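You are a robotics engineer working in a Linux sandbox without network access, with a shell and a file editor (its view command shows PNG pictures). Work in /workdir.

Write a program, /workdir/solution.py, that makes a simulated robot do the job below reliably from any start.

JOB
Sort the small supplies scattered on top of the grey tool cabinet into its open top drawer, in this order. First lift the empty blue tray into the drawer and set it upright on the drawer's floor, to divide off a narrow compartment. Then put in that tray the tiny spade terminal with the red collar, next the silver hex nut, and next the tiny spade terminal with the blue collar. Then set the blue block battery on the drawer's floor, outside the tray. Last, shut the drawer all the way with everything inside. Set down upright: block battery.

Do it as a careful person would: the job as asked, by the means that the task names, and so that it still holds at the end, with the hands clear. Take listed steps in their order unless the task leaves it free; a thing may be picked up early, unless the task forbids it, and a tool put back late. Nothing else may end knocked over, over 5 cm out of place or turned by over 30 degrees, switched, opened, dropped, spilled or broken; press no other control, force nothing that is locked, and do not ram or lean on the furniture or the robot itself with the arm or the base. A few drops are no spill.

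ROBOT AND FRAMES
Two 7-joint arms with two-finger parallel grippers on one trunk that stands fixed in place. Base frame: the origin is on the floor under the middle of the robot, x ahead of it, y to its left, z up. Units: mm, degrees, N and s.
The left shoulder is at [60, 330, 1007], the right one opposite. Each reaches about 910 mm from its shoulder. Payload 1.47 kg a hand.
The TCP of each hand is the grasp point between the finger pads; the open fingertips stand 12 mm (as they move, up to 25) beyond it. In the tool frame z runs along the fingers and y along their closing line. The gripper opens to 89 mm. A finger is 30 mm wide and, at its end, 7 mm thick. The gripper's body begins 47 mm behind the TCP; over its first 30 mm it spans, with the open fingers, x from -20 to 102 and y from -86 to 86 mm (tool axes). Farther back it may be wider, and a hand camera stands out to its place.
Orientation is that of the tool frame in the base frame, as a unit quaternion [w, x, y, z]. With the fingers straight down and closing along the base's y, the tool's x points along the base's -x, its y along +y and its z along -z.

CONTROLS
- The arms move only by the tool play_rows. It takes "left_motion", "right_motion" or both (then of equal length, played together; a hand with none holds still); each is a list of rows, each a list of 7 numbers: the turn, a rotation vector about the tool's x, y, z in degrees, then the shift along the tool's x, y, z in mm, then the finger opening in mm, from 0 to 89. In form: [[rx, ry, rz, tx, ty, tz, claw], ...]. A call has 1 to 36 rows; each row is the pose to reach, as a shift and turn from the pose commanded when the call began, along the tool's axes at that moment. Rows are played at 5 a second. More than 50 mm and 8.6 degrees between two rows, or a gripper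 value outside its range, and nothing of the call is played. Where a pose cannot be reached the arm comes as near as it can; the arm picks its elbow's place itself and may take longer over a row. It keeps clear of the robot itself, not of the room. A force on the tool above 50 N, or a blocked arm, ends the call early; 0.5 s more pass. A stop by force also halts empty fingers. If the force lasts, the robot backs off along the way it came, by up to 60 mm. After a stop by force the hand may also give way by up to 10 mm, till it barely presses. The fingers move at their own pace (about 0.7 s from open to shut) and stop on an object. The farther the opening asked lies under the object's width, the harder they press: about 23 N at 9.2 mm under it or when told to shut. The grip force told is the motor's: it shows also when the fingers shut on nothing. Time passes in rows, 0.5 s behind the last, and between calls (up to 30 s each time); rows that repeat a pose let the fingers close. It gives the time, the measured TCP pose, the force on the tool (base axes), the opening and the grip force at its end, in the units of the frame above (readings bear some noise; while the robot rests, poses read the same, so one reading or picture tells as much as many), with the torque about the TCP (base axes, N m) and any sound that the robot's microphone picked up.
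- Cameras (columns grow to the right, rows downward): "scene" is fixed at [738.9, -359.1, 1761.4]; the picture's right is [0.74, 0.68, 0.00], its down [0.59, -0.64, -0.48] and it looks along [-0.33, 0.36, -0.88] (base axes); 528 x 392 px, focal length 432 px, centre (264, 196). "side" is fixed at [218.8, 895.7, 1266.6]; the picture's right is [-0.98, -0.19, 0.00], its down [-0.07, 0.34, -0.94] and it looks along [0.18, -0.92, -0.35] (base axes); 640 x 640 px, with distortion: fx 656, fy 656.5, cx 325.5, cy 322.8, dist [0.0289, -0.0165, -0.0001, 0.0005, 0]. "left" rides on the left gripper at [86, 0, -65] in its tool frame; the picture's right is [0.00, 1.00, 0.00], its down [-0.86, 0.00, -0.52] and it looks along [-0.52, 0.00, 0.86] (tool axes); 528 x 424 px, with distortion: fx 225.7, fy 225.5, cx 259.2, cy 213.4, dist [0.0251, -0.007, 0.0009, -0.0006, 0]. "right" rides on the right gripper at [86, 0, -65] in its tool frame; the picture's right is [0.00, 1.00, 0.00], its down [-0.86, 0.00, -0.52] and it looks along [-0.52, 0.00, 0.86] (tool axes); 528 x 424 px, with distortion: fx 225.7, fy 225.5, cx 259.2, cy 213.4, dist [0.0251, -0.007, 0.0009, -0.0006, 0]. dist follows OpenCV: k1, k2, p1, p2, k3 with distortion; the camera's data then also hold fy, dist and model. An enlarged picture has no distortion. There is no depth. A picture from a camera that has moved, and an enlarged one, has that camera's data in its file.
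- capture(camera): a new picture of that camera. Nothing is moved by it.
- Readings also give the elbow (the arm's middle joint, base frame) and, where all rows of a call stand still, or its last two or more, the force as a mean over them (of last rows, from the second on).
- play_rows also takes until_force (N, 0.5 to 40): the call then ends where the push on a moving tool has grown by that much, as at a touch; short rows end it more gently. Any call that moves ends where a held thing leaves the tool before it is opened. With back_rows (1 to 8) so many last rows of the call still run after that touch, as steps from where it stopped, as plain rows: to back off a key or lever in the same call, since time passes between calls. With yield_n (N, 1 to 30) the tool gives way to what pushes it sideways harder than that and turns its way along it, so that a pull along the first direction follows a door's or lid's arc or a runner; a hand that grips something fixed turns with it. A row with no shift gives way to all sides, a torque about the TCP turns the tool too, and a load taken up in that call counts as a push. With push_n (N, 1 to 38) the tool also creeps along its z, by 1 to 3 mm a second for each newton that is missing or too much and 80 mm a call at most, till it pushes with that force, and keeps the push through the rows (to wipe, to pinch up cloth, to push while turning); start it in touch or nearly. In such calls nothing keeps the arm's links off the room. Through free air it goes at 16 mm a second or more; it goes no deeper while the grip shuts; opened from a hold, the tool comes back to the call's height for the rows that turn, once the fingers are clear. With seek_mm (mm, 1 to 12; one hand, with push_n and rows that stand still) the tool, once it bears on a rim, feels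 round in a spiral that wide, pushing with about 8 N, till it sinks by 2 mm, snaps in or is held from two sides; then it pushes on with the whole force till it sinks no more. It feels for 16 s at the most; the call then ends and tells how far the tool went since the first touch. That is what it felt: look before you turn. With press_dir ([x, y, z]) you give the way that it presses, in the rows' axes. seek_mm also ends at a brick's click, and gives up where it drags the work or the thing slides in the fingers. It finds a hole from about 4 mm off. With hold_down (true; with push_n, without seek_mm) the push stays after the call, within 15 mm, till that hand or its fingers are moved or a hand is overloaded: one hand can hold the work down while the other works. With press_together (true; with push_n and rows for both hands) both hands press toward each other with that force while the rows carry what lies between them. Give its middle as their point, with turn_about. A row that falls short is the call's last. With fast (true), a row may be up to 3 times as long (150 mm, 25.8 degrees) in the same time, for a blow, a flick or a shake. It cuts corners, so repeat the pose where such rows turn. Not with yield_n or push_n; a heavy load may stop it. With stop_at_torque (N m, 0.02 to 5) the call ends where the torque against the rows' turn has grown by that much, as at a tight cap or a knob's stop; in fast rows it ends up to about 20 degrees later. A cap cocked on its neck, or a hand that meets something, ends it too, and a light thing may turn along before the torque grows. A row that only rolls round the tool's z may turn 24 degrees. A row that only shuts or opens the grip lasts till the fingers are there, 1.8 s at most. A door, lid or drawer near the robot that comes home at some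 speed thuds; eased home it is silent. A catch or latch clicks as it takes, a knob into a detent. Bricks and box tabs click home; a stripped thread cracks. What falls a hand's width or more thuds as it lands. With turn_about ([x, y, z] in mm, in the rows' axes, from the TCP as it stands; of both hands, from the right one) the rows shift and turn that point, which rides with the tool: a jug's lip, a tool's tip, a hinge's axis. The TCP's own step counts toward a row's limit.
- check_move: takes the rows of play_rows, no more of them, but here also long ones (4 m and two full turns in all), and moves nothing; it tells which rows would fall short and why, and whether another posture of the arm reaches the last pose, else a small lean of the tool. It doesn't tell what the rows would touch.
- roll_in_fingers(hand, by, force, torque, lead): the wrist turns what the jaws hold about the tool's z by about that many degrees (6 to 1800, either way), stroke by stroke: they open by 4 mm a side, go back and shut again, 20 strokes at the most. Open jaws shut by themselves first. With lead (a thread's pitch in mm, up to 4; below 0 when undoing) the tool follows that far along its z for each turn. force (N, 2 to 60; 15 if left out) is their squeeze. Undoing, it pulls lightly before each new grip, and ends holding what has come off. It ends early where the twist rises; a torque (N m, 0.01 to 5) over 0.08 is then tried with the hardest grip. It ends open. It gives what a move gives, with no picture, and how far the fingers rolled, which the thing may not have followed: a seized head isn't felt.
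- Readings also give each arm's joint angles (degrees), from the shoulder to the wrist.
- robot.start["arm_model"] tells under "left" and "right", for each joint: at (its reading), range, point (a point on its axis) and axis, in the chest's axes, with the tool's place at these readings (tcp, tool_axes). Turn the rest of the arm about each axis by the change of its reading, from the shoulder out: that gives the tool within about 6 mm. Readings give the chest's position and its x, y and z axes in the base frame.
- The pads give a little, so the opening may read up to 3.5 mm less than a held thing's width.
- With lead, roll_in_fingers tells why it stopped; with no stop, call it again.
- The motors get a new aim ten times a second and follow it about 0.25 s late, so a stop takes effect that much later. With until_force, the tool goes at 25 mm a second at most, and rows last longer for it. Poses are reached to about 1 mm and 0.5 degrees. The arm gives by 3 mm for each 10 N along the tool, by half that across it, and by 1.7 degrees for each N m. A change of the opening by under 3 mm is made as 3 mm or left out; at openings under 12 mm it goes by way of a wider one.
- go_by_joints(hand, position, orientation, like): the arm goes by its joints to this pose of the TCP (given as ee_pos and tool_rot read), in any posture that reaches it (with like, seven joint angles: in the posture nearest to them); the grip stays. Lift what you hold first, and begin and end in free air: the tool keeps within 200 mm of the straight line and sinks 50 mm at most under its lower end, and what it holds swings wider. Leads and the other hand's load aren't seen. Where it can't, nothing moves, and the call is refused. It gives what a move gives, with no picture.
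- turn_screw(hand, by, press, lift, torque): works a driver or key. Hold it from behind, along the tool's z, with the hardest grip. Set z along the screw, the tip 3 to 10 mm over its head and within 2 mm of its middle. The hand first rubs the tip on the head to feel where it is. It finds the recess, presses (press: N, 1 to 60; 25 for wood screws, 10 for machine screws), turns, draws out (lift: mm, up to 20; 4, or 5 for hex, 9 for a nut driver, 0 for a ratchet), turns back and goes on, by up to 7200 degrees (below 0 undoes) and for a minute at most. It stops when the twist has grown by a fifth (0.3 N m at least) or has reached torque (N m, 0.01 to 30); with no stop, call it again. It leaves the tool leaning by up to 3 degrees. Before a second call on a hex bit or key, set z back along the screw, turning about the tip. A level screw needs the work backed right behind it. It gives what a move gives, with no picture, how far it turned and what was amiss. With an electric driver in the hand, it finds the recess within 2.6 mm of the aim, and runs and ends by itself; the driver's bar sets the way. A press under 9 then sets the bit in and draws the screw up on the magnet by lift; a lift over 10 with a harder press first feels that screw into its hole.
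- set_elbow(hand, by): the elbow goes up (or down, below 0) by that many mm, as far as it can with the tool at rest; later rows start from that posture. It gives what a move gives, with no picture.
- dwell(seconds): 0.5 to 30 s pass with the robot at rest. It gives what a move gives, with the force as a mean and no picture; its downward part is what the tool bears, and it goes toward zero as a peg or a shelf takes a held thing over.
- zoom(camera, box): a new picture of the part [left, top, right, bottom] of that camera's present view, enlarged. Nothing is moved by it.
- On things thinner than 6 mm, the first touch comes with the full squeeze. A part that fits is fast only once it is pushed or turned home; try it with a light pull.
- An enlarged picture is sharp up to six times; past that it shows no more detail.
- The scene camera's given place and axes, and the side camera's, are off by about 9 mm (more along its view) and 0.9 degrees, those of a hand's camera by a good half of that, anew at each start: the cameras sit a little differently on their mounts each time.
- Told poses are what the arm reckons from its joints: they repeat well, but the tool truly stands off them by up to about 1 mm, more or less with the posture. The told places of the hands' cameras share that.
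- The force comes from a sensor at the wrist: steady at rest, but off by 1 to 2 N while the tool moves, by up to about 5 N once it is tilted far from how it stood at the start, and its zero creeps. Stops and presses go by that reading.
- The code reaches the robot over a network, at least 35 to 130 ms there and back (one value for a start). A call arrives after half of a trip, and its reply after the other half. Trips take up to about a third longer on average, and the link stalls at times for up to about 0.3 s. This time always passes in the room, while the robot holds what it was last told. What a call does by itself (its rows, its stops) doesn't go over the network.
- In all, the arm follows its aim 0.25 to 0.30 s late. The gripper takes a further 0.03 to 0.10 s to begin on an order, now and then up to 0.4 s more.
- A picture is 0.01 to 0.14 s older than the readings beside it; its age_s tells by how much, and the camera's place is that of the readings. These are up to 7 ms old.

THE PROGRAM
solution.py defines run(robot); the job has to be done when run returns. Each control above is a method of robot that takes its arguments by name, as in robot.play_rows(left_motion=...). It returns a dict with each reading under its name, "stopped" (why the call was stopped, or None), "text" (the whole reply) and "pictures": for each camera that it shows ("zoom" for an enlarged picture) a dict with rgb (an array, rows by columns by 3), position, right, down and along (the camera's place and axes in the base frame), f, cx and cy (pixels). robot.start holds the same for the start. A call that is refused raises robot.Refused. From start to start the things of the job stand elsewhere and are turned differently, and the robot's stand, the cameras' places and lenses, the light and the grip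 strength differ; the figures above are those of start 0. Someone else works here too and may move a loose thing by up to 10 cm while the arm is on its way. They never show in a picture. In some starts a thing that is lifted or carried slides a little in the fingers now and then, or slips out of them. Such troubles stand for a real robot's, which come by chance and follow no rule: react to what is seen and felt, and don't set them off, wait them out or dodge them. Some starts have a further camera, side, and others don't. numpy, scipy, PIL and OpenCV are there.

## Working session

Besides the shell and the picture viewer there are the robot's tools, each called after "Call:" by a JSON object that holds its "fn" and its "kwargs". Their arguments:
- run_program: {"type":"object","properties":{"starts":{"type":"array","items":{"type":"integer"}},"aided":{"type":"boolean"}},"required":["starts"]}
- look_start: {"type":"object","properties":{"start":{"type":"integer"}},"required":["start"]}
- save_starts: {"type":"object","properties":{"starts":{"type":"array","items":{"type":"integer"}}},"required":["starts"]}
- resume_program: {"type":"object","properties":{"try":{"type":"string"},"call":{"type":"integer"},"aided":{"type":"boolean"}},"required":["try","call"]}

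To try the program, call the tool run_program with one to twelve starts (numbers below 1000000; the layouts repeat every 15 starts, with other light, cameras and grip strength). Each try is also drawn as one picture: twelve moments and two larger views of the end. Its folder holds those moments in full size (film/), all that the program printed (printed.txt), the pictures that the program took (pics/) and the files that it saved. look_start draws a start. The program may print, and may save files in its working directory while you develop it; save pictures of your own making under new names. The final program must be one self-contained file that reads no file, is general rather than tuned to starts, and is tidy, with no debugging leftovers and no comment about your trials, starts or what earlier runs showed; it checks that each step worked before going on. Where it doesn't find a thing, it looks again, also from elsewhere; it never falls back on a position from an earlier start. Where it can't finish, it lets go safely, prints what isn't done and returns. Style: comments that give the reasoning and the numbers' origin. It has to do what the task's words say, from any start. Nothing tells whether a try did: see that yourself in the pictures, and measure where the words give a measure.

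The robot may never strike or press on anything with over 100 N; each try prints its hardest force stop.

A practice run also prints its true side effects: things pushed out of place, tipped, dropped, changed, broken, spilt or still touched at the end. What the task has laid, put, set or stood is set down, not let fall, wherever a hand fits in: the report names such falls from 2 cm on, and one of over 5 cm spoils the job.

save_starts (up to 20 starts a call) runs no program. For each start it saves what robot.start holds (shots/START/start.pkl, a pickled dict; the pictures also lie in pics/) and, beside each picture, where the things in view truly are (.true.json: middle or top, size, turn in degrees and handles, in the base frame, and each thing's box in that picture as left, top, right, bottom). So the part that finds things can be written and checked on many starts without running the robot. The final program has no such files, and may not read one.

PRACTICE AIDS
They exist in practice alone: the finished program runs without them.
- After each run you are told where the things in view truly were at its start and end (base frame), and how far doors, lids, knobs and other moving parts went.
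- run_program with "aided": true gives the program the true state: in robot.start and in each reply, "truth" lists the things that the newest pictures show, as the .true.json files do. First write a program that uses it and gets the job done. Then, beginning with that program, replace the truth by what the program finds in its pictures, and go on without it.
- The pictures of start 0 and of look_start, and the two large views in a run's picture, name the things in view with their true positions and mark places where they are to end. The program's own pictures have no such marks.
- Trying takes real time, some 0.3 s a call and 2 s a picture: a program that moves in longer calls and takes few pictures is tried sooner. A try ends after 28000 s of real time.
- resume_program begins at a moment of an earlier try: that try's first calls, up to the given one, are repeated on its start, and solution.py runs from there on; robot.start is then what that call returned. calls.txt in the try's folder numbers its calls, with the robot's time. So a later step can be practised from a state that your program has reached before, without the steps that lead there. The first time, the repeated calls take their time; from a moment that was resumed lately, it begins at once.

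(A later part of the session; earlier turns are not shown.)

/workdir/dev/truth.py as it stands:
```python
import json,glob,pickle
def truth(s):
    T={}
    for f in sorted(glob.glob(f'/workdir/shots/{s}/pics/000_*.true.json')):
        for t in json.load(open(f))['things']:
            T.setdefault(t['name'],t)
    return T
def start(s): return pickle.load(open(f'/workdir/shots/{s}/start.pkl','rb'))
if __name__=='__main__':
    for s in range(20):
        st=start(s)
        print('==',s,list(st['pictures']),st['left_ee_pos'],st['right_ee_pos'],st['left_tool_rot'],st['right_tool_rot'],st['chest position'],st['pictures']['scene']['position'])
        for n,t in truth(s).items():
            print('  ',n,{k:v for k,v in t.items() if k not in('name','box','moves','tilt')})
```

View /workdir/dev/m_scene0.png

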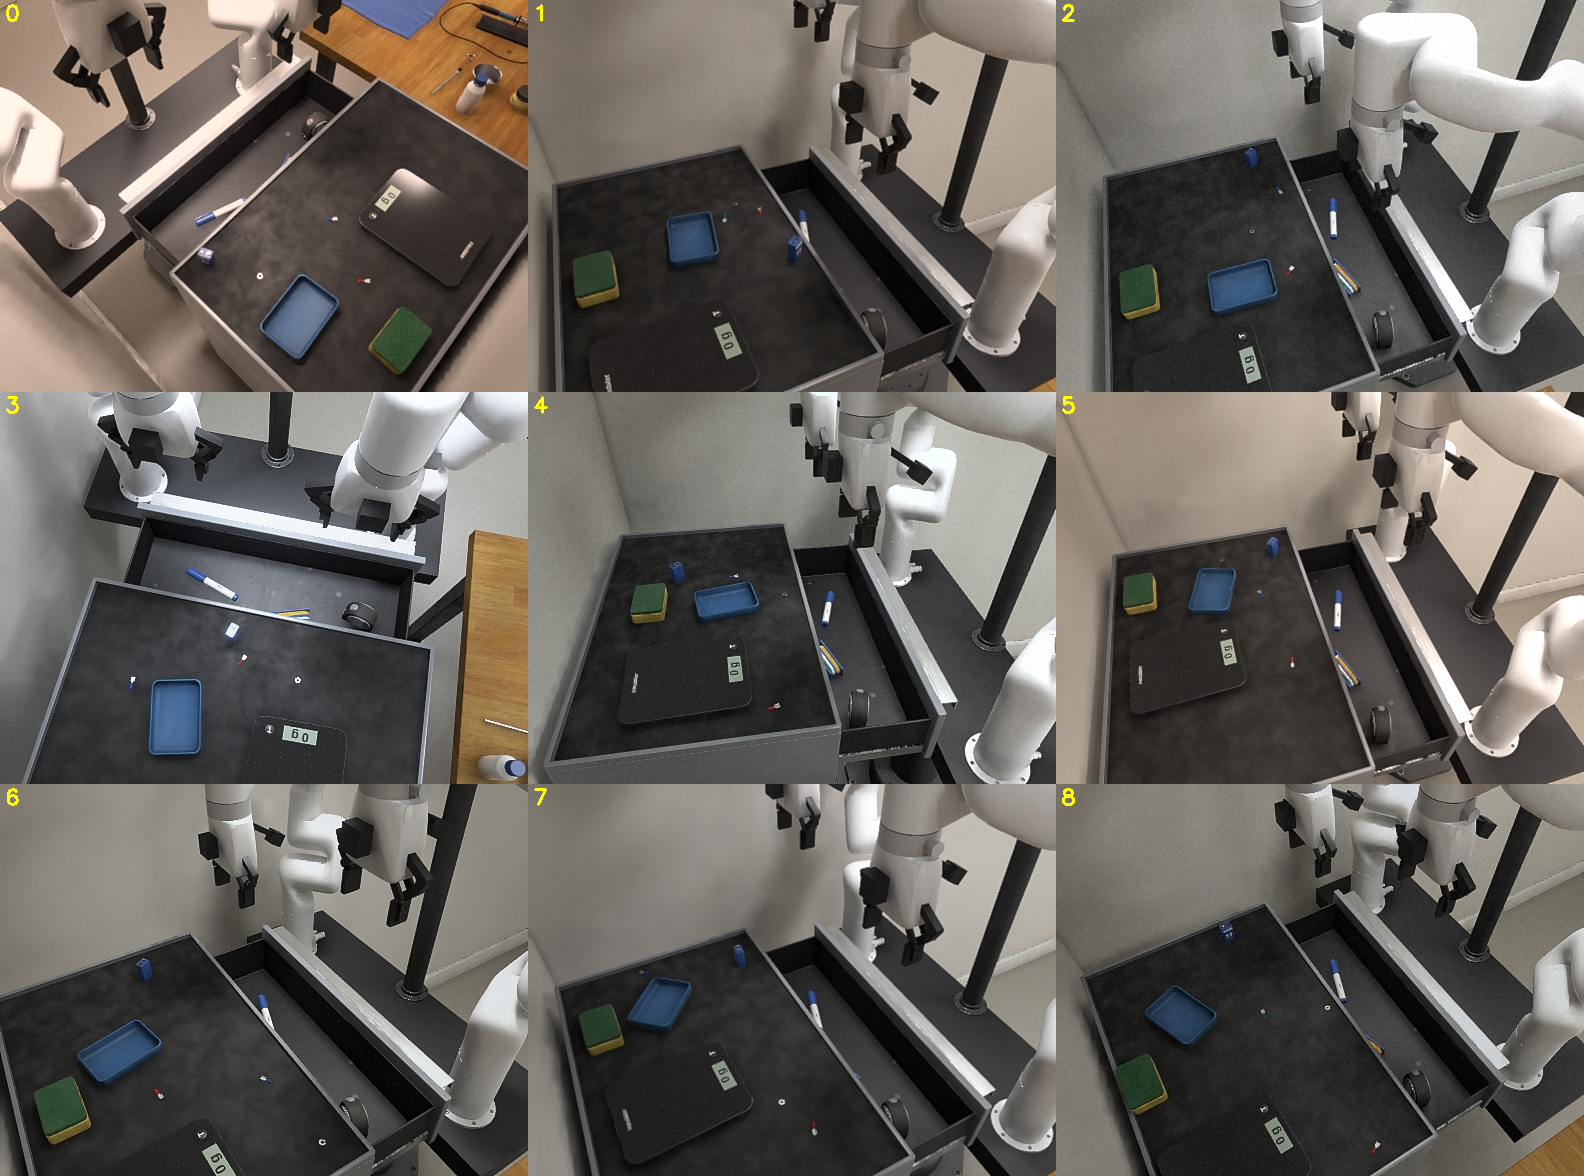

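View /workdir/dev/m_left0.png

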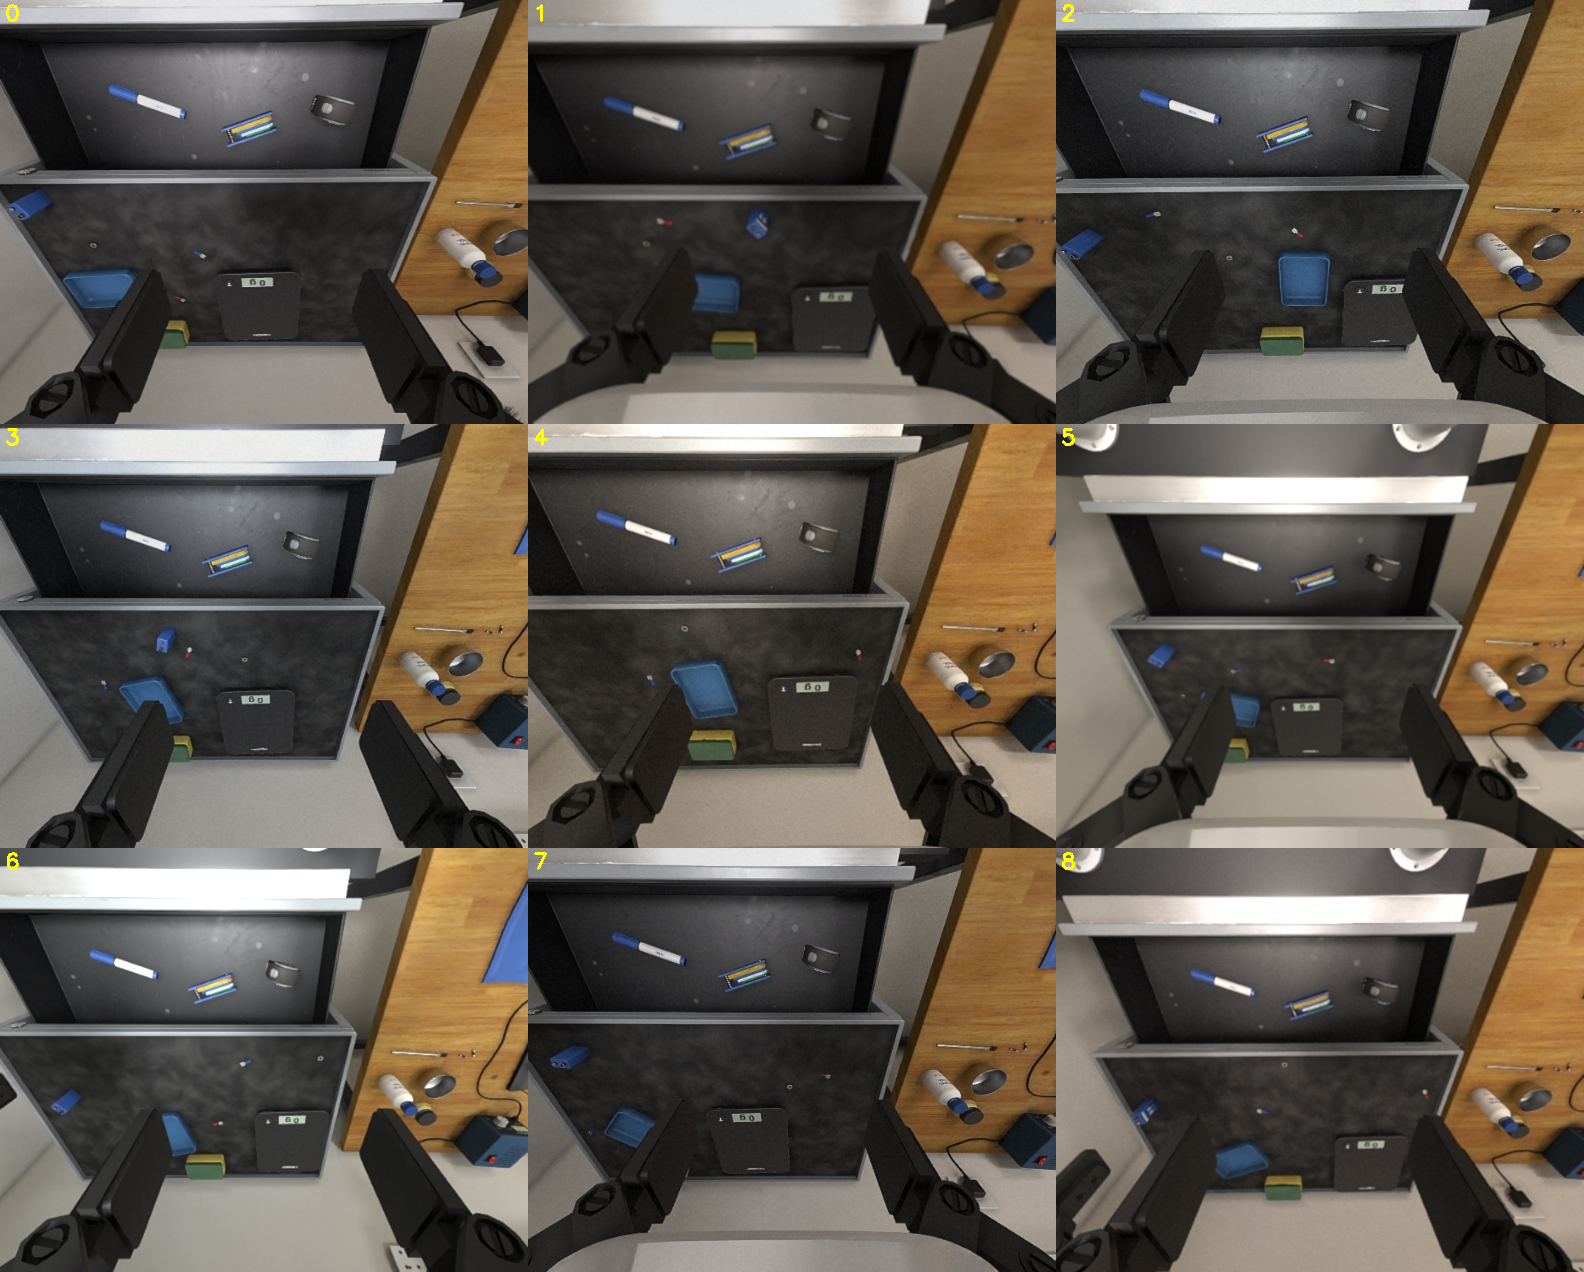

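```bash
cd /workdir; cat > dev/mont2.py <<'E'
import sys; sys.path.insert(0,'/workdir/dev')
from truth import *
import numpy as np, cv2
ims=[]
for s in range(6):
    p=start(s)['pictures']['side']
    im=p['rgb'][:,:,::-1].copy()
    cv2.putText(im,str(s),(5,20),0,0.7,(0,255,255),2)
    ims.append(cv2.resize(im,(560,560)))
cv2.imwrite(f'/workdir/dev/m_side.png',np.vstack([np.hstack(ims[i:i+3]) for i in (0,3)]))
for s in range(20):
    P=start(s)['pictures']
    print(s,[(c,P[c]['rgb'].shape[:2],P[c]['f'],P[c]['cx'],P[c]['cy']) for c in ('scene','left','right','side')], P['side']['position'],P['left']['dist'])
    st=start(s)
    print('    ',np.round(P['left']['position']-st['left_ee_pos'],1),P['left']['along'],np.round(P['right']['position']-st['right_ee_pos'],1),P['right']['along'])
E
python3 dev/mont2.py
```

```text
0 [('scene', (392, 528), 431.7, 264.0, 196.0), ('left', (424, 528), 225.7, 259.2, 213.4), ('right', (424, 528), 225.7, 259.2, 213.4), ('side', (640, 640), 656.0, 325.5, 322.8)] [ 218.8  895.7 1266.6] [ 0.0251 -0.007   0.0009 -0.0006  0.    ]
     [-85.6  -0.6  65. ] [ 0.518  -0.0013 -0.8554] [-85.8   0.   64.3] [ 0.5182 -0.0012 -0.8553]
1 [('scene', (392, 528), 443.4, 264.0, 196.0), ('left', (424, 528), 225.7, 259.2, 213.4), ('right', (424, 528), 225.7, 259.2, 213.4), ('side', (640, 640), 633.5, 325.5, 322.8)] [ 173.7  908.8 1211.9] [ 0.0251 -0.007   0.0009 -0.0006  0.    ]
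     [-87.2  -0.3  65.2] [ 5.163e-01 -2.000e-04 -8.564e-01] [-86.9  -0.6  64.1] [ 0.5178 -0.001  -0.8556]
2 [('scene', (392, 528), 426.4, 264.0, 196.0), ('left', (424, 528), 225.7, 259.2, 213.4), ('right', (424, 528), 225.7, 259.2, 213.4), ('side', (640, 640), 863.7, 325.5, 322.8)] [  -4.7 1193.2 1366. ] [ 0.0251 -0.007   0.0009 -0.0006  0.    ]
     [-86.2  -0.7  64.7] [ 5.160e-01 -2.000e-04 -8.566e-01] [-85.4   0.   64.1] [ 0.5156 -0.0017 -0.8568]
3 [('scene', (392, 528), 493.0, 264.0, 196.0), ('left', (424, 528), 225.7, 259.2, 213.4), ('right', (424, 528), 225.7, 259.2, 213.4), ('side', (640, 640), 658.4, 325.5, 322.8)] [ 317.4  927.3 1186.3] [ 0.0251 -0.007   0.0009 -0.0006  0.    ]
     [-85.3  -0.1  65.3] [ 0.5169 -0.0021 -0.8561] [-84.2   0.4  61.9] [ 0.5162 -0.0019 -0.8564]
4 [('scene', (392, 528), 421.9, 264.0, 196.0), ('left', (424, 528), 225.7, 259.2, 213.4), ('right', (424, 528), 225.7, 259.2, 213.4), ('side', (640, 640), 863.7, 325.5, 322.8)] [-104.4 1088.  1335.6] [ 0.0251 -0.007   0.0009 -0.0006  0.    ]
     [-86.   -0.3  64.9] [ 0.5177 -0.0028 -0.8556] [-85.6  -0.1  64.3] [ 5.166e-01 -6.000e-04 -8.562e-01]
5 [('scene', (392, 528), 416.7, 264.0, 196.0), ('left', (424, 528), 225.7, 259.2, 213.4), ('right', (424, 528), 225.7, 259.2, 213.4), ('side', (640, 640), 863.7, 325.5, 322.8)] [  26.6 1177.2 1415.5] [ 0.0251 -0.007   0.0009 -0.0006  0.    ]
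     [-86.9  -0.7  65.2] [ 5.190e-01  1.000e-04 -8.548e-01] [-86.3  -0.7  64. ] [ 5.197e-01  6.000e-04 -8.544e-01]
6 [('scene', (392, 528), 476.7, 264.0, 196.0), ('left', (424, 528), 225.7, 259.2, 213.4), ('right', (424, 528), 225.7, 259.2, 213.4), ('side', (640, 640), 633.2, 325.5, 322.8)] [ 110.7  867.7 1186.1] [ 0.0251 -0.007   0.0009 -0.0006  0.    ]
     [-86.   -0.7  65.1] [ 0.5179 -0.0021 -0.8555] [-86.9  -0.3  63.4] [ 5.165e-01 -7.000e-04 -8.564e-01]
7 [('scene', (392, 528), 462.1, 264.0, 196.0), ('left', (424, 528), 225.7, 259.2, 213.4), ('right', (424, 528), 225.7, 259.2, 213.4), ('side', (640, 640), 863.7, 325.5, 322.8)] [  70.6 1086.9 1520.7] [ 0.0251 -0.007   0.0009 -0.0006  0.    ]
     [-85.7  -0.5  64.9] [ 5.181e-01 -5.000e-04 -8.553e-01] [-85.3  -0.2  64. ] [ 5.184e-01 -7.000e-04 -8.551e-01]
8 [('scene', (392, 528), 462.5, 264.0, 196.0), ('left', (424, 528), 225.7, 259.2, 213.4), ('right', (424, 528), 225.7, 259.2, 213.4), ('side', (640, 640), 849.5, 325.5, 322.8)] [-110.5 1142.2 1543.8] [ 0.0251 -0.007   0.0009 -0.0006  0.    ]
     [-85.2  -0.1  65.2] [ 5.150e-01 -3.000e-04 -8.571e-01] [-85.7   0.5  64.3] [ 5.162e-01  2.000e-04 -8.565e-01]
9 [('scene', (392, 528), 508.4, 264.0, 196.0), ('left', (424, 528), 225.7, 259.2, 213.4), ('right', (424, 528), 225.7, 259.2, 213.4), ('side', (640, 640), 863.7, 325.5, 322.8)] [ 191.  1238.9 1379.3] [ 0.0251 -0.007   0.0009 -0.0006  0.    ]
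     [-85.4  -0.3  65.1] [ 5.17e-01  5.00e-04 -8.56e-01] [-85.4  -0.1  64.4] [ 0.5157  0.0012 -0.8568]
10 [('scene', (392, 528), 483.4, 264.0, 196.0), ('left', (424, 528), 225.7, 259.2, 213.4), ('right', (424, 528), 225.7, 259.2, 213.4), ('side', (640, 640), 673.6, 325.5, 322.8)] [ -11.1  897.  1300.8] [ 0.0251 -0.007   0.0009 -0.0006  0.    ]
     [-86.9  -0.8  65.3] [ 5.159e-01 -7.000e-04 -8.567e-01] [-86.4  -0.5  64.2] [ 0.5164 -0.0022 -0.8563]
11 [('scene', (392, 528), 538.5, 264.0, 196.0), ('left', (424, 528), 225.7, 259.2, 213.4), ('right', (424, 528), 225.7, 259.2, 213.4), ('side', (640, 640), 676.0, 325.5, 322.8)] [ 568.   919.7 1214.7] [ 0.0251 -0.007   0.0009 -0.0006  0.    ]
     [-87.   -0.5  65.5] [ 0.5158 -0.0025 -0.8566] [-86.6  -0.7  64.1] [ 0.5162 -0.0015 -0.8565]
12 [('scene', (392, 528), 432.0, 264.0, 196.0), ('left', (424, 528), 225.7, 259.2, 213.4), ('right', (424, 528), 225.7, 259.2, 213.4), ('side', (640, 640), 622.9, 325.5, 322.8)] [  93.   862.4 1254.3] [ 0.0251 -0.007   0.0009 -0.0006  0.    ]
     [-85.3   0.   65. ] [ 5.174e-01 -1.000e-04 -8.558e-01] [-85.7   0.3  63.9] [ 5.177e-01 -6.000e-04 -8.555e-01]
13 [('scene', (392, 528), 538.5, 264.0, 196.0), ('left', (424, 528), 225.7, 259.2, 213.4), ('right', (424, 528), 225.7, 259.2, 213.4), ('side', (640, 640), 826.9, 325.5, 322.8)] [ 597.5 1284.7 1273.5] [ 0.0251 -0.007   0.0009 -0.0006  0.    ]
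     [-87.   -0.1  64.8] [ 0.5171  0.0018 -0.8559] [-86.9  -0.3  64.1] [ 5.176e-01 -1.000e-04 -8.556e-01]
14 [('scene', (392, 528), 538.5, 264.0, 196.0), ('left', (424, 528), 225.7, 259.2, 213.4), ('right', (424, 528), 225.7, 259.2, 213.4), ('side', (640, 640), 863.7, 325.5, 322.8)] [ 413.9 1232.7 1246.1] [ 0.0251 -0.007   0.0009 -0.0006  0.    ]
     [-85.4   0.3  65.1] [ 0.5187 -0.0013 -0.855 ] [-85.7   0.8  64.1] [ 0.5187 -0.0009 -0.855 ]
15 [('scene', (392, 528), 476.9, 264.0, 196.0), ('left', (424, 528), 225.7, 259.2, 213.4), ('right', (424, 528), 225.7, 259.2, 213.4), ('side', (640, 640), 863.7, 325.5, 322.8)] [ 593.  1180.6 1539.8] [ 0.0251 -0.007   0.0009 -0.0006  0.    ]
     [-85.7  -0.6  65. ] [ 5.172e-01 -1.000e-04 -8.559e-01] [-86.    0.3  64.3] [ 0.5172 -0.0026 -0.8559]
16 [('scene', (392, 528), 538.5, 264.0, 196.0), ('left', (424, 528), 225.7, 259.2, 213.4), ('right', (424, 528), 225.7, 259.2, 213.4), ('side', (640, 640), 863.7, 325.5, 322.8)] [ 150.3 1233.3 1376.9] [ 0.0251 -0.007   0.0009 -0.0006  0.    ]
     [-86.3  -0.5  64.8] [ 0.5169 -0.0017 -0.856 ] [-86.1  -0.3  64.1] [ 0.5172 -0.0015 -0.8559]
17 [('scene', (392, 528), 456.2, 264.0, 196.0), ('left', (424, 528), 225.7, 259.2, 213.4), ('right', (424, 528), 225.7, 259.2, 213.4), ('side', (640, 640), 651.0, 325.5, 322.8)] [ 163.2  860.2 1371.5] [ 0.0251 -0.007   0.0009 -0.0006  0.    ]
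     [-85.8   0.4  64.9] [ 5.189e-01 -3.000e-04 -8.549e-01] [-86.2   0.5  64.1] [ 0.5198  0.     -0.8543]
18 [('scene', (392, 528), 510.9, 264.0, 196.0), ('left', (424, 528), 225.7, 259.2, 213.4), ('right', (424, 528), 225.7, 259.2, 213.4), ('side', (640, 640), 863.7, 325.5, 322.8)] [ 207.  1258.1 1254.2] [ 0.0251 -0.007   0.0009 -0.0006  0.    ]
     [-85.8  -0.3  65.2] [ 5.181e-01  3.000e-04 -8.553e-01] [-85.8  -0.2  64.2] [ 0.5174  0.001  -0.8557]
19 [('scene', (392, 528), 434.9, 264.0, 196.0), ('left', (424, 528), 225.7, 259.2, 213.4), ('right', (424, 528), 225.7, 259.2, 213.4), ('side', (640, 640), 863.7, 325.5, 322.8)] [ 192.6 1149.1 1463. ] [ 0.0251 -0.007   0.0009 -0.0006  0.    ]
     [-85.8   0.6  65.1] [ 5.161e-01  6.000e-04 -8.565e-01] [-86.9   1.   64. ] [ 5.179e-01 -3.000e-04 -8.554e-01]
```

View /workdir/dev/m_side.png

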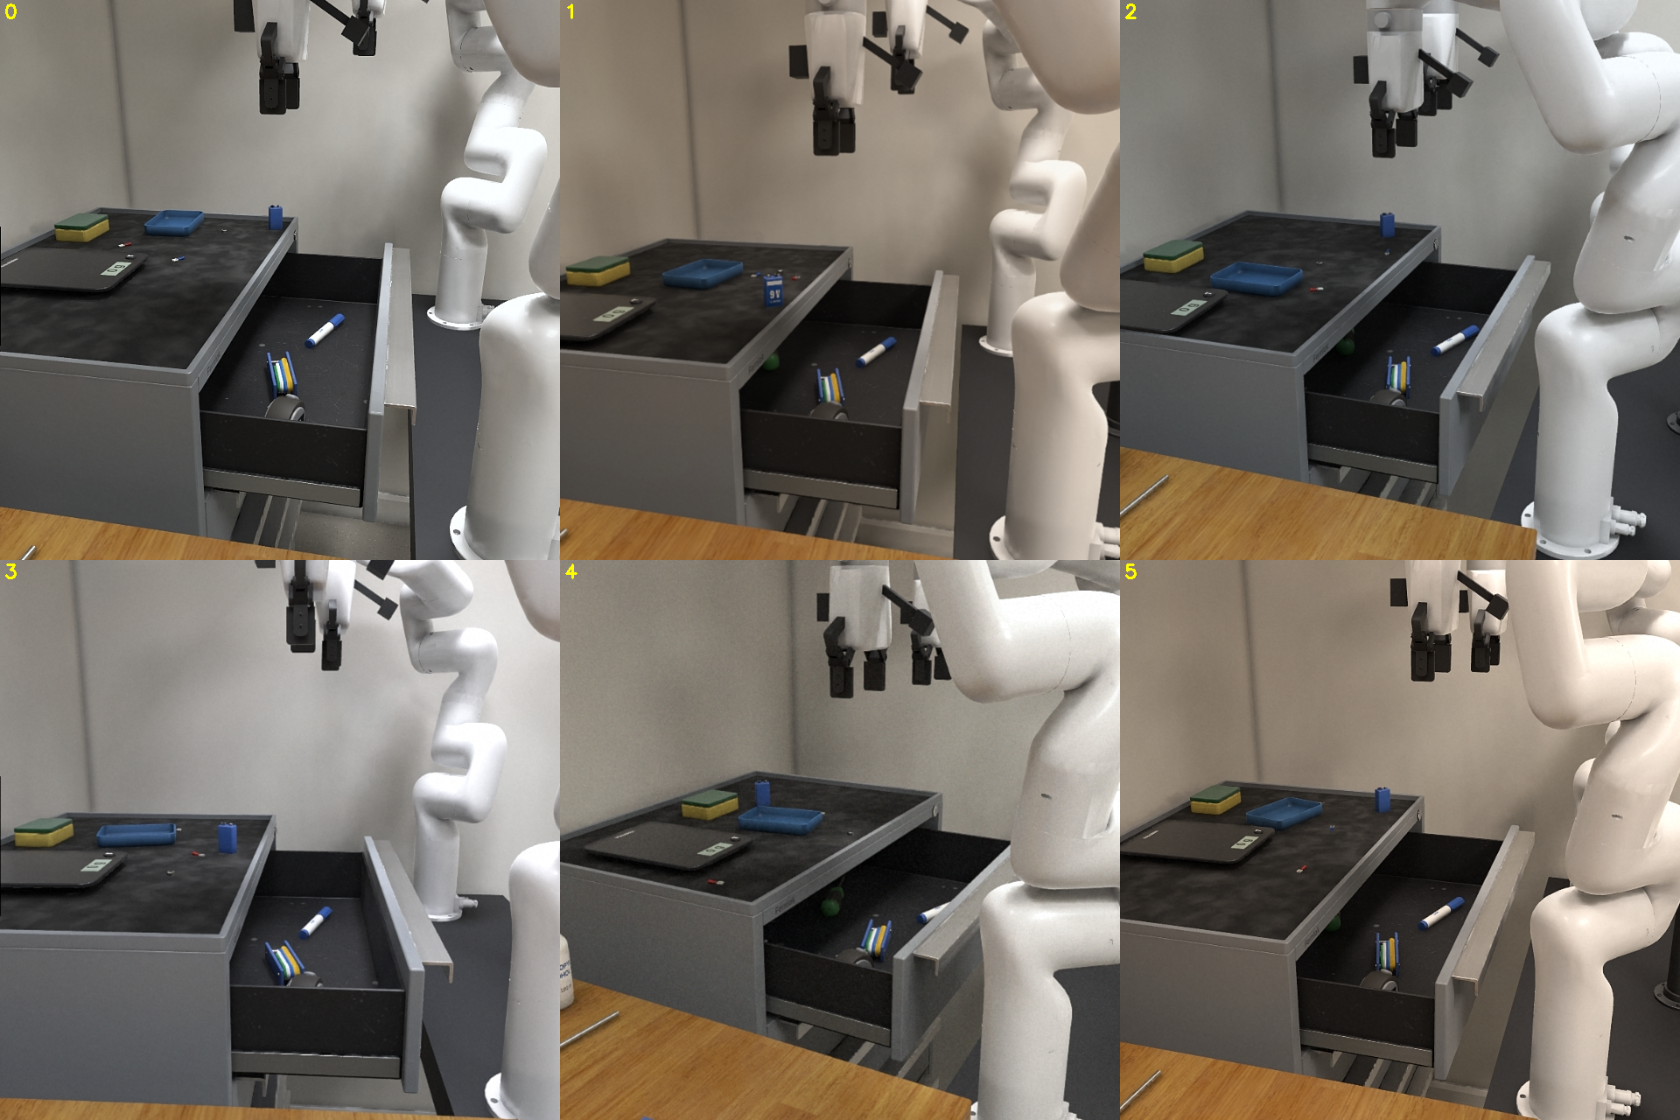

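```bash
cd /workdir; cat > dev/base.py <<'E'
import pickle
import numpy as np, cv2
from scipy.spatial.transform import Rotation as Rot

def quat_R(q):
    return Rot.from_quat([q[1],q[2],q[3],q[0]]).as_matrix()
DOWN=np.diag([-1.,1.,-1.])
def Rz(d): return Rot.from_euler('z',d,degrees=True).as_matrix()
def Ry(d): return Rot.from_euler('y',d,degrees=True).as_matrix()
def Rx(d): return Rot.from_euler('x',d,degrees=True).as_matrix()
class Bot:
    def __init__(s,robot):
        s.r=robot; s.st=dict(robot.start); s.claw={h:min(89,s.st[h+'_grip_width']) for h in('left','right')}; s.n=0
    def upd(s,rep):
        s.st.update(rep); return rep
    def pose(s,h): return np.array(s.st[h+'_ee_pos'],float),quat_R(s.st[h+'_tool_rot'])
    def rows(s,h,p,R,claw,step=40,turn=8,hold=0):
        p0,R0=s.pose(h)
        d=R0.T@(np.array(p,float)-p0); w=Rot.from_matrix(R0.T@R).as_rotvec(degrees=True)
        n=max(1,int(np.ceil(max(np.linalg.norm(d)/step,np.linalg.norm(w)/turn))))
        rows=[[*(w*k/n),*(d*k/n),claw] for k in range(1,n+1)]
        return [[float(v) for v in r] for r in rows+[rows[-1]]*hold]
    def move(s,h,p=None,R=None,claw=None,step=40,turn=8,hold=0,**kw):
        p0,R0=s.pose(h)
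        p=p0 if p is None else p; R=R0 if R is None else R
        if claw is not None: s.claw[h]=claw
        while True:
            rows=s.rows(h,p,R,s.claw[h],step,turn,hold)
            rep=s.upd(s.r.play_rows(**{h+'_motion':rows[:36]},**kw))
            if len(rows)<=36 or rep['stopped']: return rep
    def show(s,h,tag=''):
        print(tag,s.st['time_s'],s.st[h+'_ee_pos'],s.st[h+'_tool_rot'],'F',s.st[h+'_force'],'M',s.st[h+'_moment'],'w',s.st[h+'_grip_width'],s.st[h+'_grasp_force'],s.st['stopped'])
    def save(s,pic,name):
        pickle.dump({'pic':pic,'st':{k:v for k,v in s.st.items() if k not in('pictures','text')}},open(name+'.pkl','wb'))
    def cap(s,cam,name):
        rep=s.r.capture(camera=cam); pic=rep['pictures'][cam]; s.save(pic,name); return pic
    def zoom(s,cam,box,name):
        rep=s.r.zoom(camera=cam,box=[int(v) for v in box]); pic=rep['pictures']['zoom']; s.save(pic,name); return pic
def project(pic,P):
    d=np.asarray(P,float)-pic['position']
    x=d@pic['right']/(d@pic['along']); y=d@pic['down']/(d@pic['along'])
    if 'dist' in pic:
        k1,k2,p1,p2,k3=pic['dist']; r2=x*x+y*y; g=1+k1*r2+k2*r2*r2+k3*r2**3
        x,y=x*g+2*p1*x*y+p2*(r2+2*x*x),y*g+p1*(r2+2*y*y)+2*p2*x*y
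    return np.stack([pic['f']*x+pic['cx'],pic.get('fy',pic['f'])*y+pic['cy']],-1)
E
cat > dev/e1.py <<'E'
def run(robot):
    b=Bot(robot); h='left'
    side=robot.start['pictures']['side']
    rep=b.move(h,[500,250,1080],DOWN)
    print(rep['text']); print(rep.keys(), list(rep['pictures']))
    def zs(name,c,half=90):
        u,v=project(side,c); return b.zoom('side',[u-half,v-half,u+half,v+half],name)
    p=zs('grip_side',[500,250,1160],130)
    print({k:(v if k!='rgb' else v.shape) for k,v in p.items()})
    for w in (89,60,40,25,15,0):
        b.move(h,[500,250,995],DOWN,claw=w,hold=4); b.show(h,'open %d'%w)
        rep=b.move(h,[500,250,960],DOWN,step=3,until_force=3); b.show(h,'touch')
        if w==89: print(rep['text'])
        b.upd(robot.dwell(seconds=0.5)); b.show(h,'dwell')
        zs('tip%d'%w,[500,250,975],40)
        b.cap(h,'hand%d'%w)
    b.move(h,[500,250,1080],DOWN)
    b.move(h,[500,250,1080],Rz(-90)@DOWN,claw=0); b.show(h)
    zs('grip_front0',[500,250,1160],130)
    b.move(h,claw=30,hold=4)
    zs('grip_front30',[500,250,1160],130)
    b.move(h,claw=89,hold=4)
    zs('grip_front89',[500,250,1160],130)
    rep=robot.check_move(left_motion=[[0,0,0,0,0,-600,89]]); print(rep)
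    zs('drawer',[250,380,880],110)
    zs('rim',[420,380,940],50)
    zs('tray',[645,-172,971],50)
    b.move(h,[560,20,1060],DOWN)
    pic=b.cap(h,'blue')
    for n,c in [('blue',[566,22,962]),('red',[691,-38,962]),('nut',[541,-165,962])]:
        u,v=project(pic,c); print(n,u,v)
        try:
            p=b.zoom(h,[u-44,v-35,u+44,v+35],'z_'+n); print({k:(v if k!='rgb' else v.shape) for k,v in p.items()})
        except robot.Refused as e: print(e)
E
cat dev/base.py dev/e1.py > solution.py
```

```text
(no output)
```

Call:
{"fn": "run_program", "kwargs": {"starts": [0], "aided": true}}

```text
start 0: the program ran to its end; ended at 45 s after 48 calls; force stops 0; side effects: none; picture: runs/002_start0/film.png
truly, at the start (base frame, mm): small parts tray middle [645.0, -172.0, 971.0], turned -86.0 degrees; top tool cabinet drawer inside top [431.0, 60.0, 799.0], turned -90.0 degrees; red spade terminal middle [691.0, -38.0, 962.0], turned -138.0 degrees; hex nut middle [541.0, -165.0, 962.0], turned -175.0 degrees; blue spade terminal middle [566.0, 22.0, 962.0], turned -131.0 degrees; block battery middle [446.0, -210.0, 984.0], turned 24.0 degrees; top tool cabinet drawer middle [331.0, 60.0, 841.0], slid to 200.0 (shut 0.0, open 375.0); kitchen scale tare button middle [626.0, 75.0, 979.0], slid to -0.0 (shut 0.0, open 2.0); hex key set middle [370.0, 115.0, 813.0], turned -72.0 degrees; tape measure middle [334.0, 273.0, 832.0], turned -105.0 degrees; kitchen scale middle [710.0, 133.0, 969.0], turned -88.0 degrees
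truly, at the end (base frame, mm): small parts tray middle [645.0, -172.0, 971.0], turned -86.0 degrees; top tool cabinet drawer inside top [431.0, 60.0, 799.0], turned -90.0 degrees; red spade terminal middle [691.0, -38.0, 962.0], turned -138.0 degrees; hex nut middle [541.0, -165.0, 962.0], turned -175.0 degrees; blue spade terminal middle [566.0, 22.0, 962.0], turned -131.0 degrees; block battery middle [446.0, -210.0, 984.0], turned 24.0 degrees; top tool cabinet drawer middle [331.0, 60.0, 841.0], slid to 200.0 (shut 0.0, open 375.0); kitchen scale tare button middle [626.0, 75.0, 979.0], slid to -0.0 (shut 0.0, open 2.0); kitchen scale middle [710.0, 133.0, 969.0], turned -88.0 degrees; sponge middle [800.0, -87.0, 976.0]; hex key set middle [370.0, 115.0, 813.0], turned -72.0 degrees; marker pen middle [321.0, -73.0, 808.0], turned -109.0 degrees; second tool cabinet drawer middle [531.0, 60.0, 694.0], slid to 0.0 (shut 0.0, open 375.0); tape measure middle [334.0, 273.0, 832.0], turned -105.0 degrees
truly, parts that move: top tool cabinet drawer slides from 0 (shut) to 375 (open) mm: 200 at the start, 200 to 200 on the way, 200 at the end; kitchen scale tare button slides from 0 (shut) to 2 (open) mm: -0 at the start, -0 to -0 on the way, -0 at the end; second tool cabinet drawer slides from 0 (shut) to 375 (open) mm: 0 at the start, 0 to 0 on the way, 0 at the end
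w': -175.0, 'tilt': 0, 'foot_top_z': [960.0, 965.0]}, {'name': 'blue spade terminal', 'centre': [566.0, 22.0, 962.0], 'size': [22.0, 7.0, 5.0], 'yaw': -131.0, 'tilt': 3, 'foot_top_z': [959.0, 965.0]}, {'name': 'block battery', 'centre': [446.0, -210.0, 984.0], 'size': [26.0, 18.0, 48.0], 'yaw': 24.0, 'tilt': 0, 'foot_top_z': [960.0, 1008.0]}, {'name': 'top tool cabinet drawer', 'centre': [331.0, 60.0, 841.0], 'handles': [[178.0, 60.0, 912.0]], 'moves': 'slides', 'axis': [-1.0, 0.0, 0.0], 'now': 200.0, 'shut_open': [0.0, 375.0]}, {'name': 'kitchen scale tare button', 'centre': [626.0, 75.0, 979.0], 'handles': [[626.0, 75.0, 981.0]], 'moves': 'slides', 'axis': [0.0, 0.0, -1.0], 'now': -0.0, 'shut_open': [0.0, 2.0]}, {'name': 'kitchen scale', 'centre': [710.0, 133.0, 969.0], 'size': [170.0, 220.0, 18.0], 'yaw': -88.0, 'tilt': 0, 'foot_top_z': [960.0, 978.0]}, {'name': 'tape measure', 'centre': [334.0, 273.0, 832.0], 'size': [72.0, 32.0, 67.0], 'yaw': -105.0, 'tilt': 1, 'foot_top_z': [798.0, 866.0]}, {'name': 'hex key set', 'centre': [370.0, 115.0, 813.0], 'size': [105.0, 36.0, 28.0], 'yaw': -72.0, 'tilt': 0, 'foot_top_z': [799.0, 827.0]}, {'name': 'alcohol bottle cap', 'centre': [600.0, 560.0, 968.0], 'size': [28.0, 28.0, 16.0], 'yaw': -110.0, 'tilt': 0, 'foot_top_z': [960.0, 976.0]}, {'name': 'alcohol bottle', 'centre': [600.0, 560.0, 916.0], 'size': [44.0, 44.0, 113.0], 'yaw': -110.0, 'tilt': 0, 'foot_top_z': [860.0, 973.0]}, {'name': 'flux brush', 'centre': [516.0, 613.0, 863.0], 'size': [137.0, 11.0, 6.0], 'yaw': 86.0, 'tilt': 9, 'foot_top_z': [859.0, 867.0]}, {'name': 'second tool cabinet drawer', 'centre': [531.0, 60.0, 694.0], 'handles': [[378.0, 60.0, 765.0]], 'moves': 'slides', 'axis': [-1.0, 0.0, 0.0], 'now': 0.0, 'shut_open': [0.0, 375.0]}], 'pictures': {}}
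blue 261.22992119089486 206.0176273530116
{'position': array([ 475.9,   20.5, 1124.9]), 'right': array([ 2.e-04,  1.e+00, -9.e-04]), 'down': array([8.588e-01, 3.000e-04, 5.124e-01]), 'along': array([ 5.124e-01, -8.000e-04, -8.588e-01]), 'f': 1355.4, 'cx': 253.1, 'cy': 256.9, 'age_s': 0.114, 'rgb': (425, 528, 3)}
red 206.2593487689276 305.26804390490787
{'position': array([ 475.9,   20.5, 1124.9]), 'right': array([ 1.e-04,  1.e+00, -8.e-04]), 'down': array([8.588e-01, 4.000e-04, 5.124e-01]), 'along': array([ 5.124e-01, -7.000e-04, -8.588e-01]), 'f': 1364.2, 'cx': 583.0, 'cy': -337.3, 'age_s': 0.123, 'rgb': (425, 528, 3)}
nut 12.833339984847242 177.00501610648118
-31 is not a number from 0 to 528
```

```bash
cd /workdir; ls runs/002_start0 runs/002_start0/pics; cut -c1-420 runs/002_start0/printed.txt | grep -v "^truth" | head -90
```

```text
runs/002_start0:
blue.pkl
calls.txt
drawer.pkl
film
film.png
grip_front0.pkl
grip_front30.pkl
grip_front89.pkl
grip_side.pkl
hand0.pkl
hand15.pkl
hand25.pkl
hand40.pkl
hand60.pkl
hand89.pkl
pics
printed.txt
rim.pkl
solution.py
tip0.pkl
tip15.pkl
tip25.pkl
tip40.pkl
tip60.pkl
tip89.pkl
tray.pkl
z_blue.pkl
z_red.pkl

runs/002_start0/pics:
000_left.json
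000_left.png
000_right.json
000_right.png
000_scene.json
000_scene.png
000_side.json
000_side.png
002_zoom.json
002_zoom.png
007_zoom.json
007_zoom.png
008_left.json
008_left.png
013_zoom.json
013_zoom.png
014_left.json
014_left.png
018_zoom.json
018_zoom.png
019_left.json
019_left.png
024_zoom.json
024_zoom.png
025_left.json
025_left.png
030_zoom.json
030_zoom.png
031_left.json
031_left.png
036_zoom.json
036_zoom.png
037_left.json
037_left.png
041_zoom.json
041_zoom.png
043_zoom.json
043_zoom.png
045_zoom.json
045_zoom.png
047_zoom.json
047_zoom.png
048_zoom.json
048_zoom.png
049_zoom.json
049_zoom.png
052_left.json
052_left.png
053_zoom.json
053_zoom.png
054_zoom.json
054_zoom.png
time_s: 2.0
left_ee_pos: [500.2, 250.8, 1079.9]
left_tool_rot: [0.0, 0.0, 1.0, 0.0]
left_force: [-0.5, 0.1, 0.2]
left_moment: [0.0, -0.07, 0.01]
left_grip_width: 88.7
left_grasp_force: 0.0
left_joint angles: [47.8, -7.6, -34.9, 105.1, -4.3, 81.2, -166.1]
left_elbow: [85.1, 346.8, 1303.1]
right_ee_pos: [279.8, -155.3, 1297.0]
right_tool_rot: [0.0, 0.0, 1.0, 0.0]
right_force: [0.1, 0.0, -0.1]
right_moment: [0.0, 0.01, 0.0]
right_grip_width: 88.7
right_grasp_force: 0.1
right_joint angles: [45.7, -19.6, -4.4, 78.4, -1.8, 121.1, -139.4]
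right_elbow: [29.2, -368.1, 1301.1]
left joints allow a turn about the tool's z of: [10.0, -340.0]
chest position: [-0.0, 0.1, 1007.0]
chest axes: [[1.0, 0.0, 0.0], [0.0, 1.0, 0.0], [0.0, 0.0, 1.0]]
dict_keys(['stopped', 'text', 'time_s', 'left_ee_pos', 'left_tool_rot', 'left_force', 'left_moment', 'left_grip_width', 'left_grasp_force', 'left_joint angles', 'left_elbow', 'right_ee_pos', 'right_tool_rot', 'right_force', 'right_moment', 'right_grip_width', 'right_grasp_force', 'right_joint angles', 'right_elbow', "left joints allow a turn about the tool's z of", 'chest position', 'chest axes', 'truth', 'pictures']
{'position': array([ 218.8,  895.7, 1266.6]), 'right': array([-0.9823, -0.1871,  0.    ]), 'down': array([-0.0653,  0.343 , -0.9371]), 'along': array([ 0.1753, -0.9205, -0.3491]), 'f': 1621.8, 'cx': 690.5, 'cy': 653.9, 'age_s': 0.131, 'rgb': (640, 640, 3)}
open 89 4.2 [499.6, 249.2, 995.1] [0.0, 0.0, 1.0, 0.0] F [0.0, -0.1, 0.1] M [0.02, 0.0, 0.0] w 88.7 0.0 None
touch 6.8 [500.0, 249.9, 972.6] [0.0, 0.0, 1.0, 0.0] F [0.0, 0.2, 0.8] M [0.0, -0.02, 0.0] w 88.7 0.2 stopped in row 10 (left hand): the force on the tool changed by as much as was asked; the commanded pose now lies on the row's line, as far along as the tool got
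time_s: 6.8
left_ee_pos: [500.0, 249.9, 972.6]
left_tool_rot: [0.0, 0.0, 1.0, 0.0]
left_force: [0.0, 0.2, 0.8]
left_moment: [0.0, -0.02, 0.0]
left_grip_width: 88.7
left_grasp_force: 0.2
left_joint angles: [46.3, -5.3, -34.9, 120.9, -3.4, 63.5, -167.0]
left_elbow: [93.2, 339.0, 1302.9]
right_ee_pos: [279.8, -155.3, 1297.0]
right_tool_rot: [0.0, 0.0, 1.0, 0.0]
right_force: [0.2, 0.0, -0.1]
right_moment: [0.01, 0.03, 0.0]
right_grip_width: 88.7
right_grasp_force: 0.0
right_joint angles: [45.7, -19.6, -4.4, 78.4, -1.8, 121.1, -139.4]
right_elbow: [29.2, -368.1, 1301.1]
left joints allow a turn about the tool's z of: [10.0, -340.0]
chest position: [-0.0, 0.1, 1007.0]
chest axes: [[1.0, 0.0, 0.0], [0.0, 1.0, 0.0], [0.0, 0.0, 1.0]]
stopped in row 10 (left hand): the force on the tool changed by as much as was asked; the commanded pose now lies on the row's line, as far along as the tool got
dwell 7.9 [500.0, 249.7, 972.6] [0.0, 0.0, 1.0, 0.0] F [-0.4, -0.2, 0.7] M [0.05, -0.06, 0.01] w 88.7 0.0 None
open 60 9.8 [500.1, 250.4, 994.7] [0.0, 0.0, 1.0, 0.0] F [-0.2, -0.5, 0.0] M [0.07, -0.02, 0.01] w 60.0 0.0 None
touch 11.8 [500.5, 249.8, 981.3] [0.0, 0.0, 1.0, 0.0] F [0.0, -0.3, 0.7] M [0.03, 0.0, 0.01] w 60.0 0.0 stopped in row 7 (left hand): the force on the tool changed by as much as was asked; the commanded pose now lies on the row's line, as far along as the tool got
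dwell 12.9 [500.5, 249.8, 981.3] [0.0, 0.0, 1.0, 0.0] F [0.3, -0.4, 0.1] M [0.04, 0.03, 0.0] w 60.0 0.3 None
open 40 14.8 [499.5, 250.2, 995.0] [0.0, 0.0, 1.0, 0.0] F [0.1, -0.5, -0.1] M [0.08, 0.02, -0.01] w 40.0 0.1 None
touch 16.6 [499.6, 249.9, 984.3] [0.0, 0.0, 1.0, 0.0] F [0.1, -0.4, 0.9] M [0.06, 0.04, 0.0] w 40.0 0.0 stopped in row 6 (left hand): the force on the tool changed by as much as was asked; the commanded pose now lies on the row's line, as far along as the tool got
dwell 17.7 [499.6, 249.8, 984.3] [0.0, 0.0, 1.0, 0.0] F [0.0, -0.3, 0.5] M [0.06, 0.01, 0.0] w 40.0 0.1 None
open 25 19.6 [500.0, 249.7, 995.0] [0.0, 0.0, 1.0, 0.0] F [-0.1, -0.4, 0.1] M [0.05, -0.01, 0.0] w 24.8 0.1 None
touch 21.3 [499.6, 250.2, 985.2] [0.0, -0.001, 1.0, 0.0] F [0.0, -0.5, 0.3] M [0.07, 0.02, 0.01] w 24.8 0.1 stopped in row 5 (left hand): the force on the tool changed by as much as was asked; the commanded pose now lies on the row's line, as far along as the tool got
dwell 22.4 [499.6, 250.1, 985.2] [0.0, 0.0, 1.0, 0.0] F [-0.2, -0.3, 0.0] M [0.05, -0.02, 0.01] w 24.8 0.1 None
open 15 24.3 [500.6, 250.4, 994.9] [0.0, -0.001, 1.0, 0.0] F [0.0, -0.3, -0.1] M [0.03, 0.0, 0.0] w 14.8 0.1 None
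touch 26.0 [500.2, 249.8, 985.4] [0.0, -0.001, 1.0, 0.0] F [0.1, -0.5, 0.3] M [0.06, -0.01, 0.01] w 14.8 0.0 stopped in row 5 (left hand): the force on the tool changed by as much as was asked; the commanded pose now lies on the row's line, as far along as the tool got
dwell 27.1 [500.1, 249.8, 985.4] [0.0, -0.001, 1.0, 0.0] F [-0.2, -0.4, 0.1] M [0.05, -0.03, 0.01] w 14.8 0.0 None
open 0 29.0 [499.9, 250.0, 994.7] [0.0, -0.001, 1.0, 0.0] F [-0.1, -0.4, -0.2] M [0.06, -0.02, -0.01] w 0.0 18.3 None
touch 30.7 [500.6, 250.1, 984.3] [0.0, -0.001, 1.0, 0.0] F [-0.5, -0.5, 1.2] M [0.04, -0.03, 0.01] w 0.0 17.9 stopped in row 6 (left hand): the force on the tool changed by as much as was asked; the commanded pose now lies on the row's line, as far along as the tool got
dwell 31.9 [500.7, 250.1, 984.3] [0.0, -0.001, 1.0, 0.0] F [-0.2, -0.3, 0.2] M [0.05, -0.03, 0.01] w 0.0 18.4 None
 36.3 [500.4, 248.9, 1079.5] [0.005, 0.518, 0.855, -0.006] F [0.2, -0.2, 0.1] M [0.04, 0.01, 0.0] w 0.0 18.8 stopped in row 10 (left hand): the arm was blocked (forearm on something outside); the commanded pose is now the measured one
{'stopped': None, 'text': 'left hand would fall short: row 1 (row 1: joint 7 at its end (1 is at the shoulder); short by 570.0 mm and 0.0 degrees; no clear posture reaches the last pose from here)', 'left hand would fall short': 'row 1 (row 1: joint 7 at its end (1 is at the shoulder); short by 570.0 mm and 0.0 degrees; no clear posture reaches the last pose from here)', 'truth': [{'name': 'small parts tray', 'centre
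blue 261.22992119089486 206.0176273530116
{'position': array([ 475.9,   20.5, 1124.9]), 'right': array([ 2.e-04,  1.e+00, -9.e-04]), 'down': array([8.588e-01, 3.000e-04, 5.124e-01]), 'along': array([ 5.124e-01, -8.000e-04, -8.588e-01]), 'f': 1355.4, 'cx': 253.1, 'cy': 256.9, 'age_s': 0.114, 'rgb': (425, 528, 3)}
red 206.2593487689276 305.26804390490787
{'position': array([ 475.9,   20.5, 1124.9]), 'right': array([ 1.e-04,  1.e+00, -8.e-04]), 'down': array([8.588e-01, 4.000e-04, 5.124e-01]), 'along': array([ 5.124e-01, -7.000e-04, -8.588e-01]), 'f': 1364.2, 'cx': 583.0, 'cy': -337.3, 'age_s': 0.123, 'rgb': (425, 528, 3)}
nut 12.833339984847242 177.00501610648118
-31 is not a number from 0 to 528
```

```bash
cd /workdir; cat > dev/mm.py <<'E'
import sys,cv2,numpy as np,pickle
# usage: mm.py out cols size files...
out,cols,size=sys.argv[1],int(sys.argv[2]),int(sys.argv[3])
ims=[]
for f in sys.argv[4:]:
    im=pickle.load(open(f,'rb'))['pic']['rgb'][:,:,::-1].copy() if f.endswith('.pkl') else cv2.imread(f)
    s=size/im.shape[1]; im=cv2.resize(im,None,fx=s,fy=s,interpolation=cv2.INTER_AREA if s<1 else cv2.INTER_CUBIC)[:,:size]
    cv2.putText(im,'/'.join(f.split('/')[-3:]).replace('runs/','').replace('pics/','')[:-4],(4,14),0,0.45,(0,255,255),1); ims.append(im)
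rows=[]
for i in range(0,len(ims),cols):
    r=ims[i:i+cols]; H=max(x.shape[0] for x in r)
    row=np.zeros((H,size*cols,3),np.uint8)
    for k,x in enumerate(r): row[:x.shape[0],k*size:k*size+x.shape[1]]=x
    rows.append(row)
cv2.imwrite(out,np.vstack(rows))
E
R=runs/002_start0; python3 dev/mm.py dev/v.png 3 520 $R/{grip_side,grip_front0,grip_front89,drawer,rim,tray,blue,z_blue,z_red}.pkl; cat $R/calls.txt | cut -c1-200 | sed -n 36,42p
```

```text
36 38.5 s play_rows
37 38.6 s zoom
38 40.7 s play_rows
39 40.8 s zoom
40 40.9 s check_move
41 41.0 s zoom
42 41.1 s zoom
```

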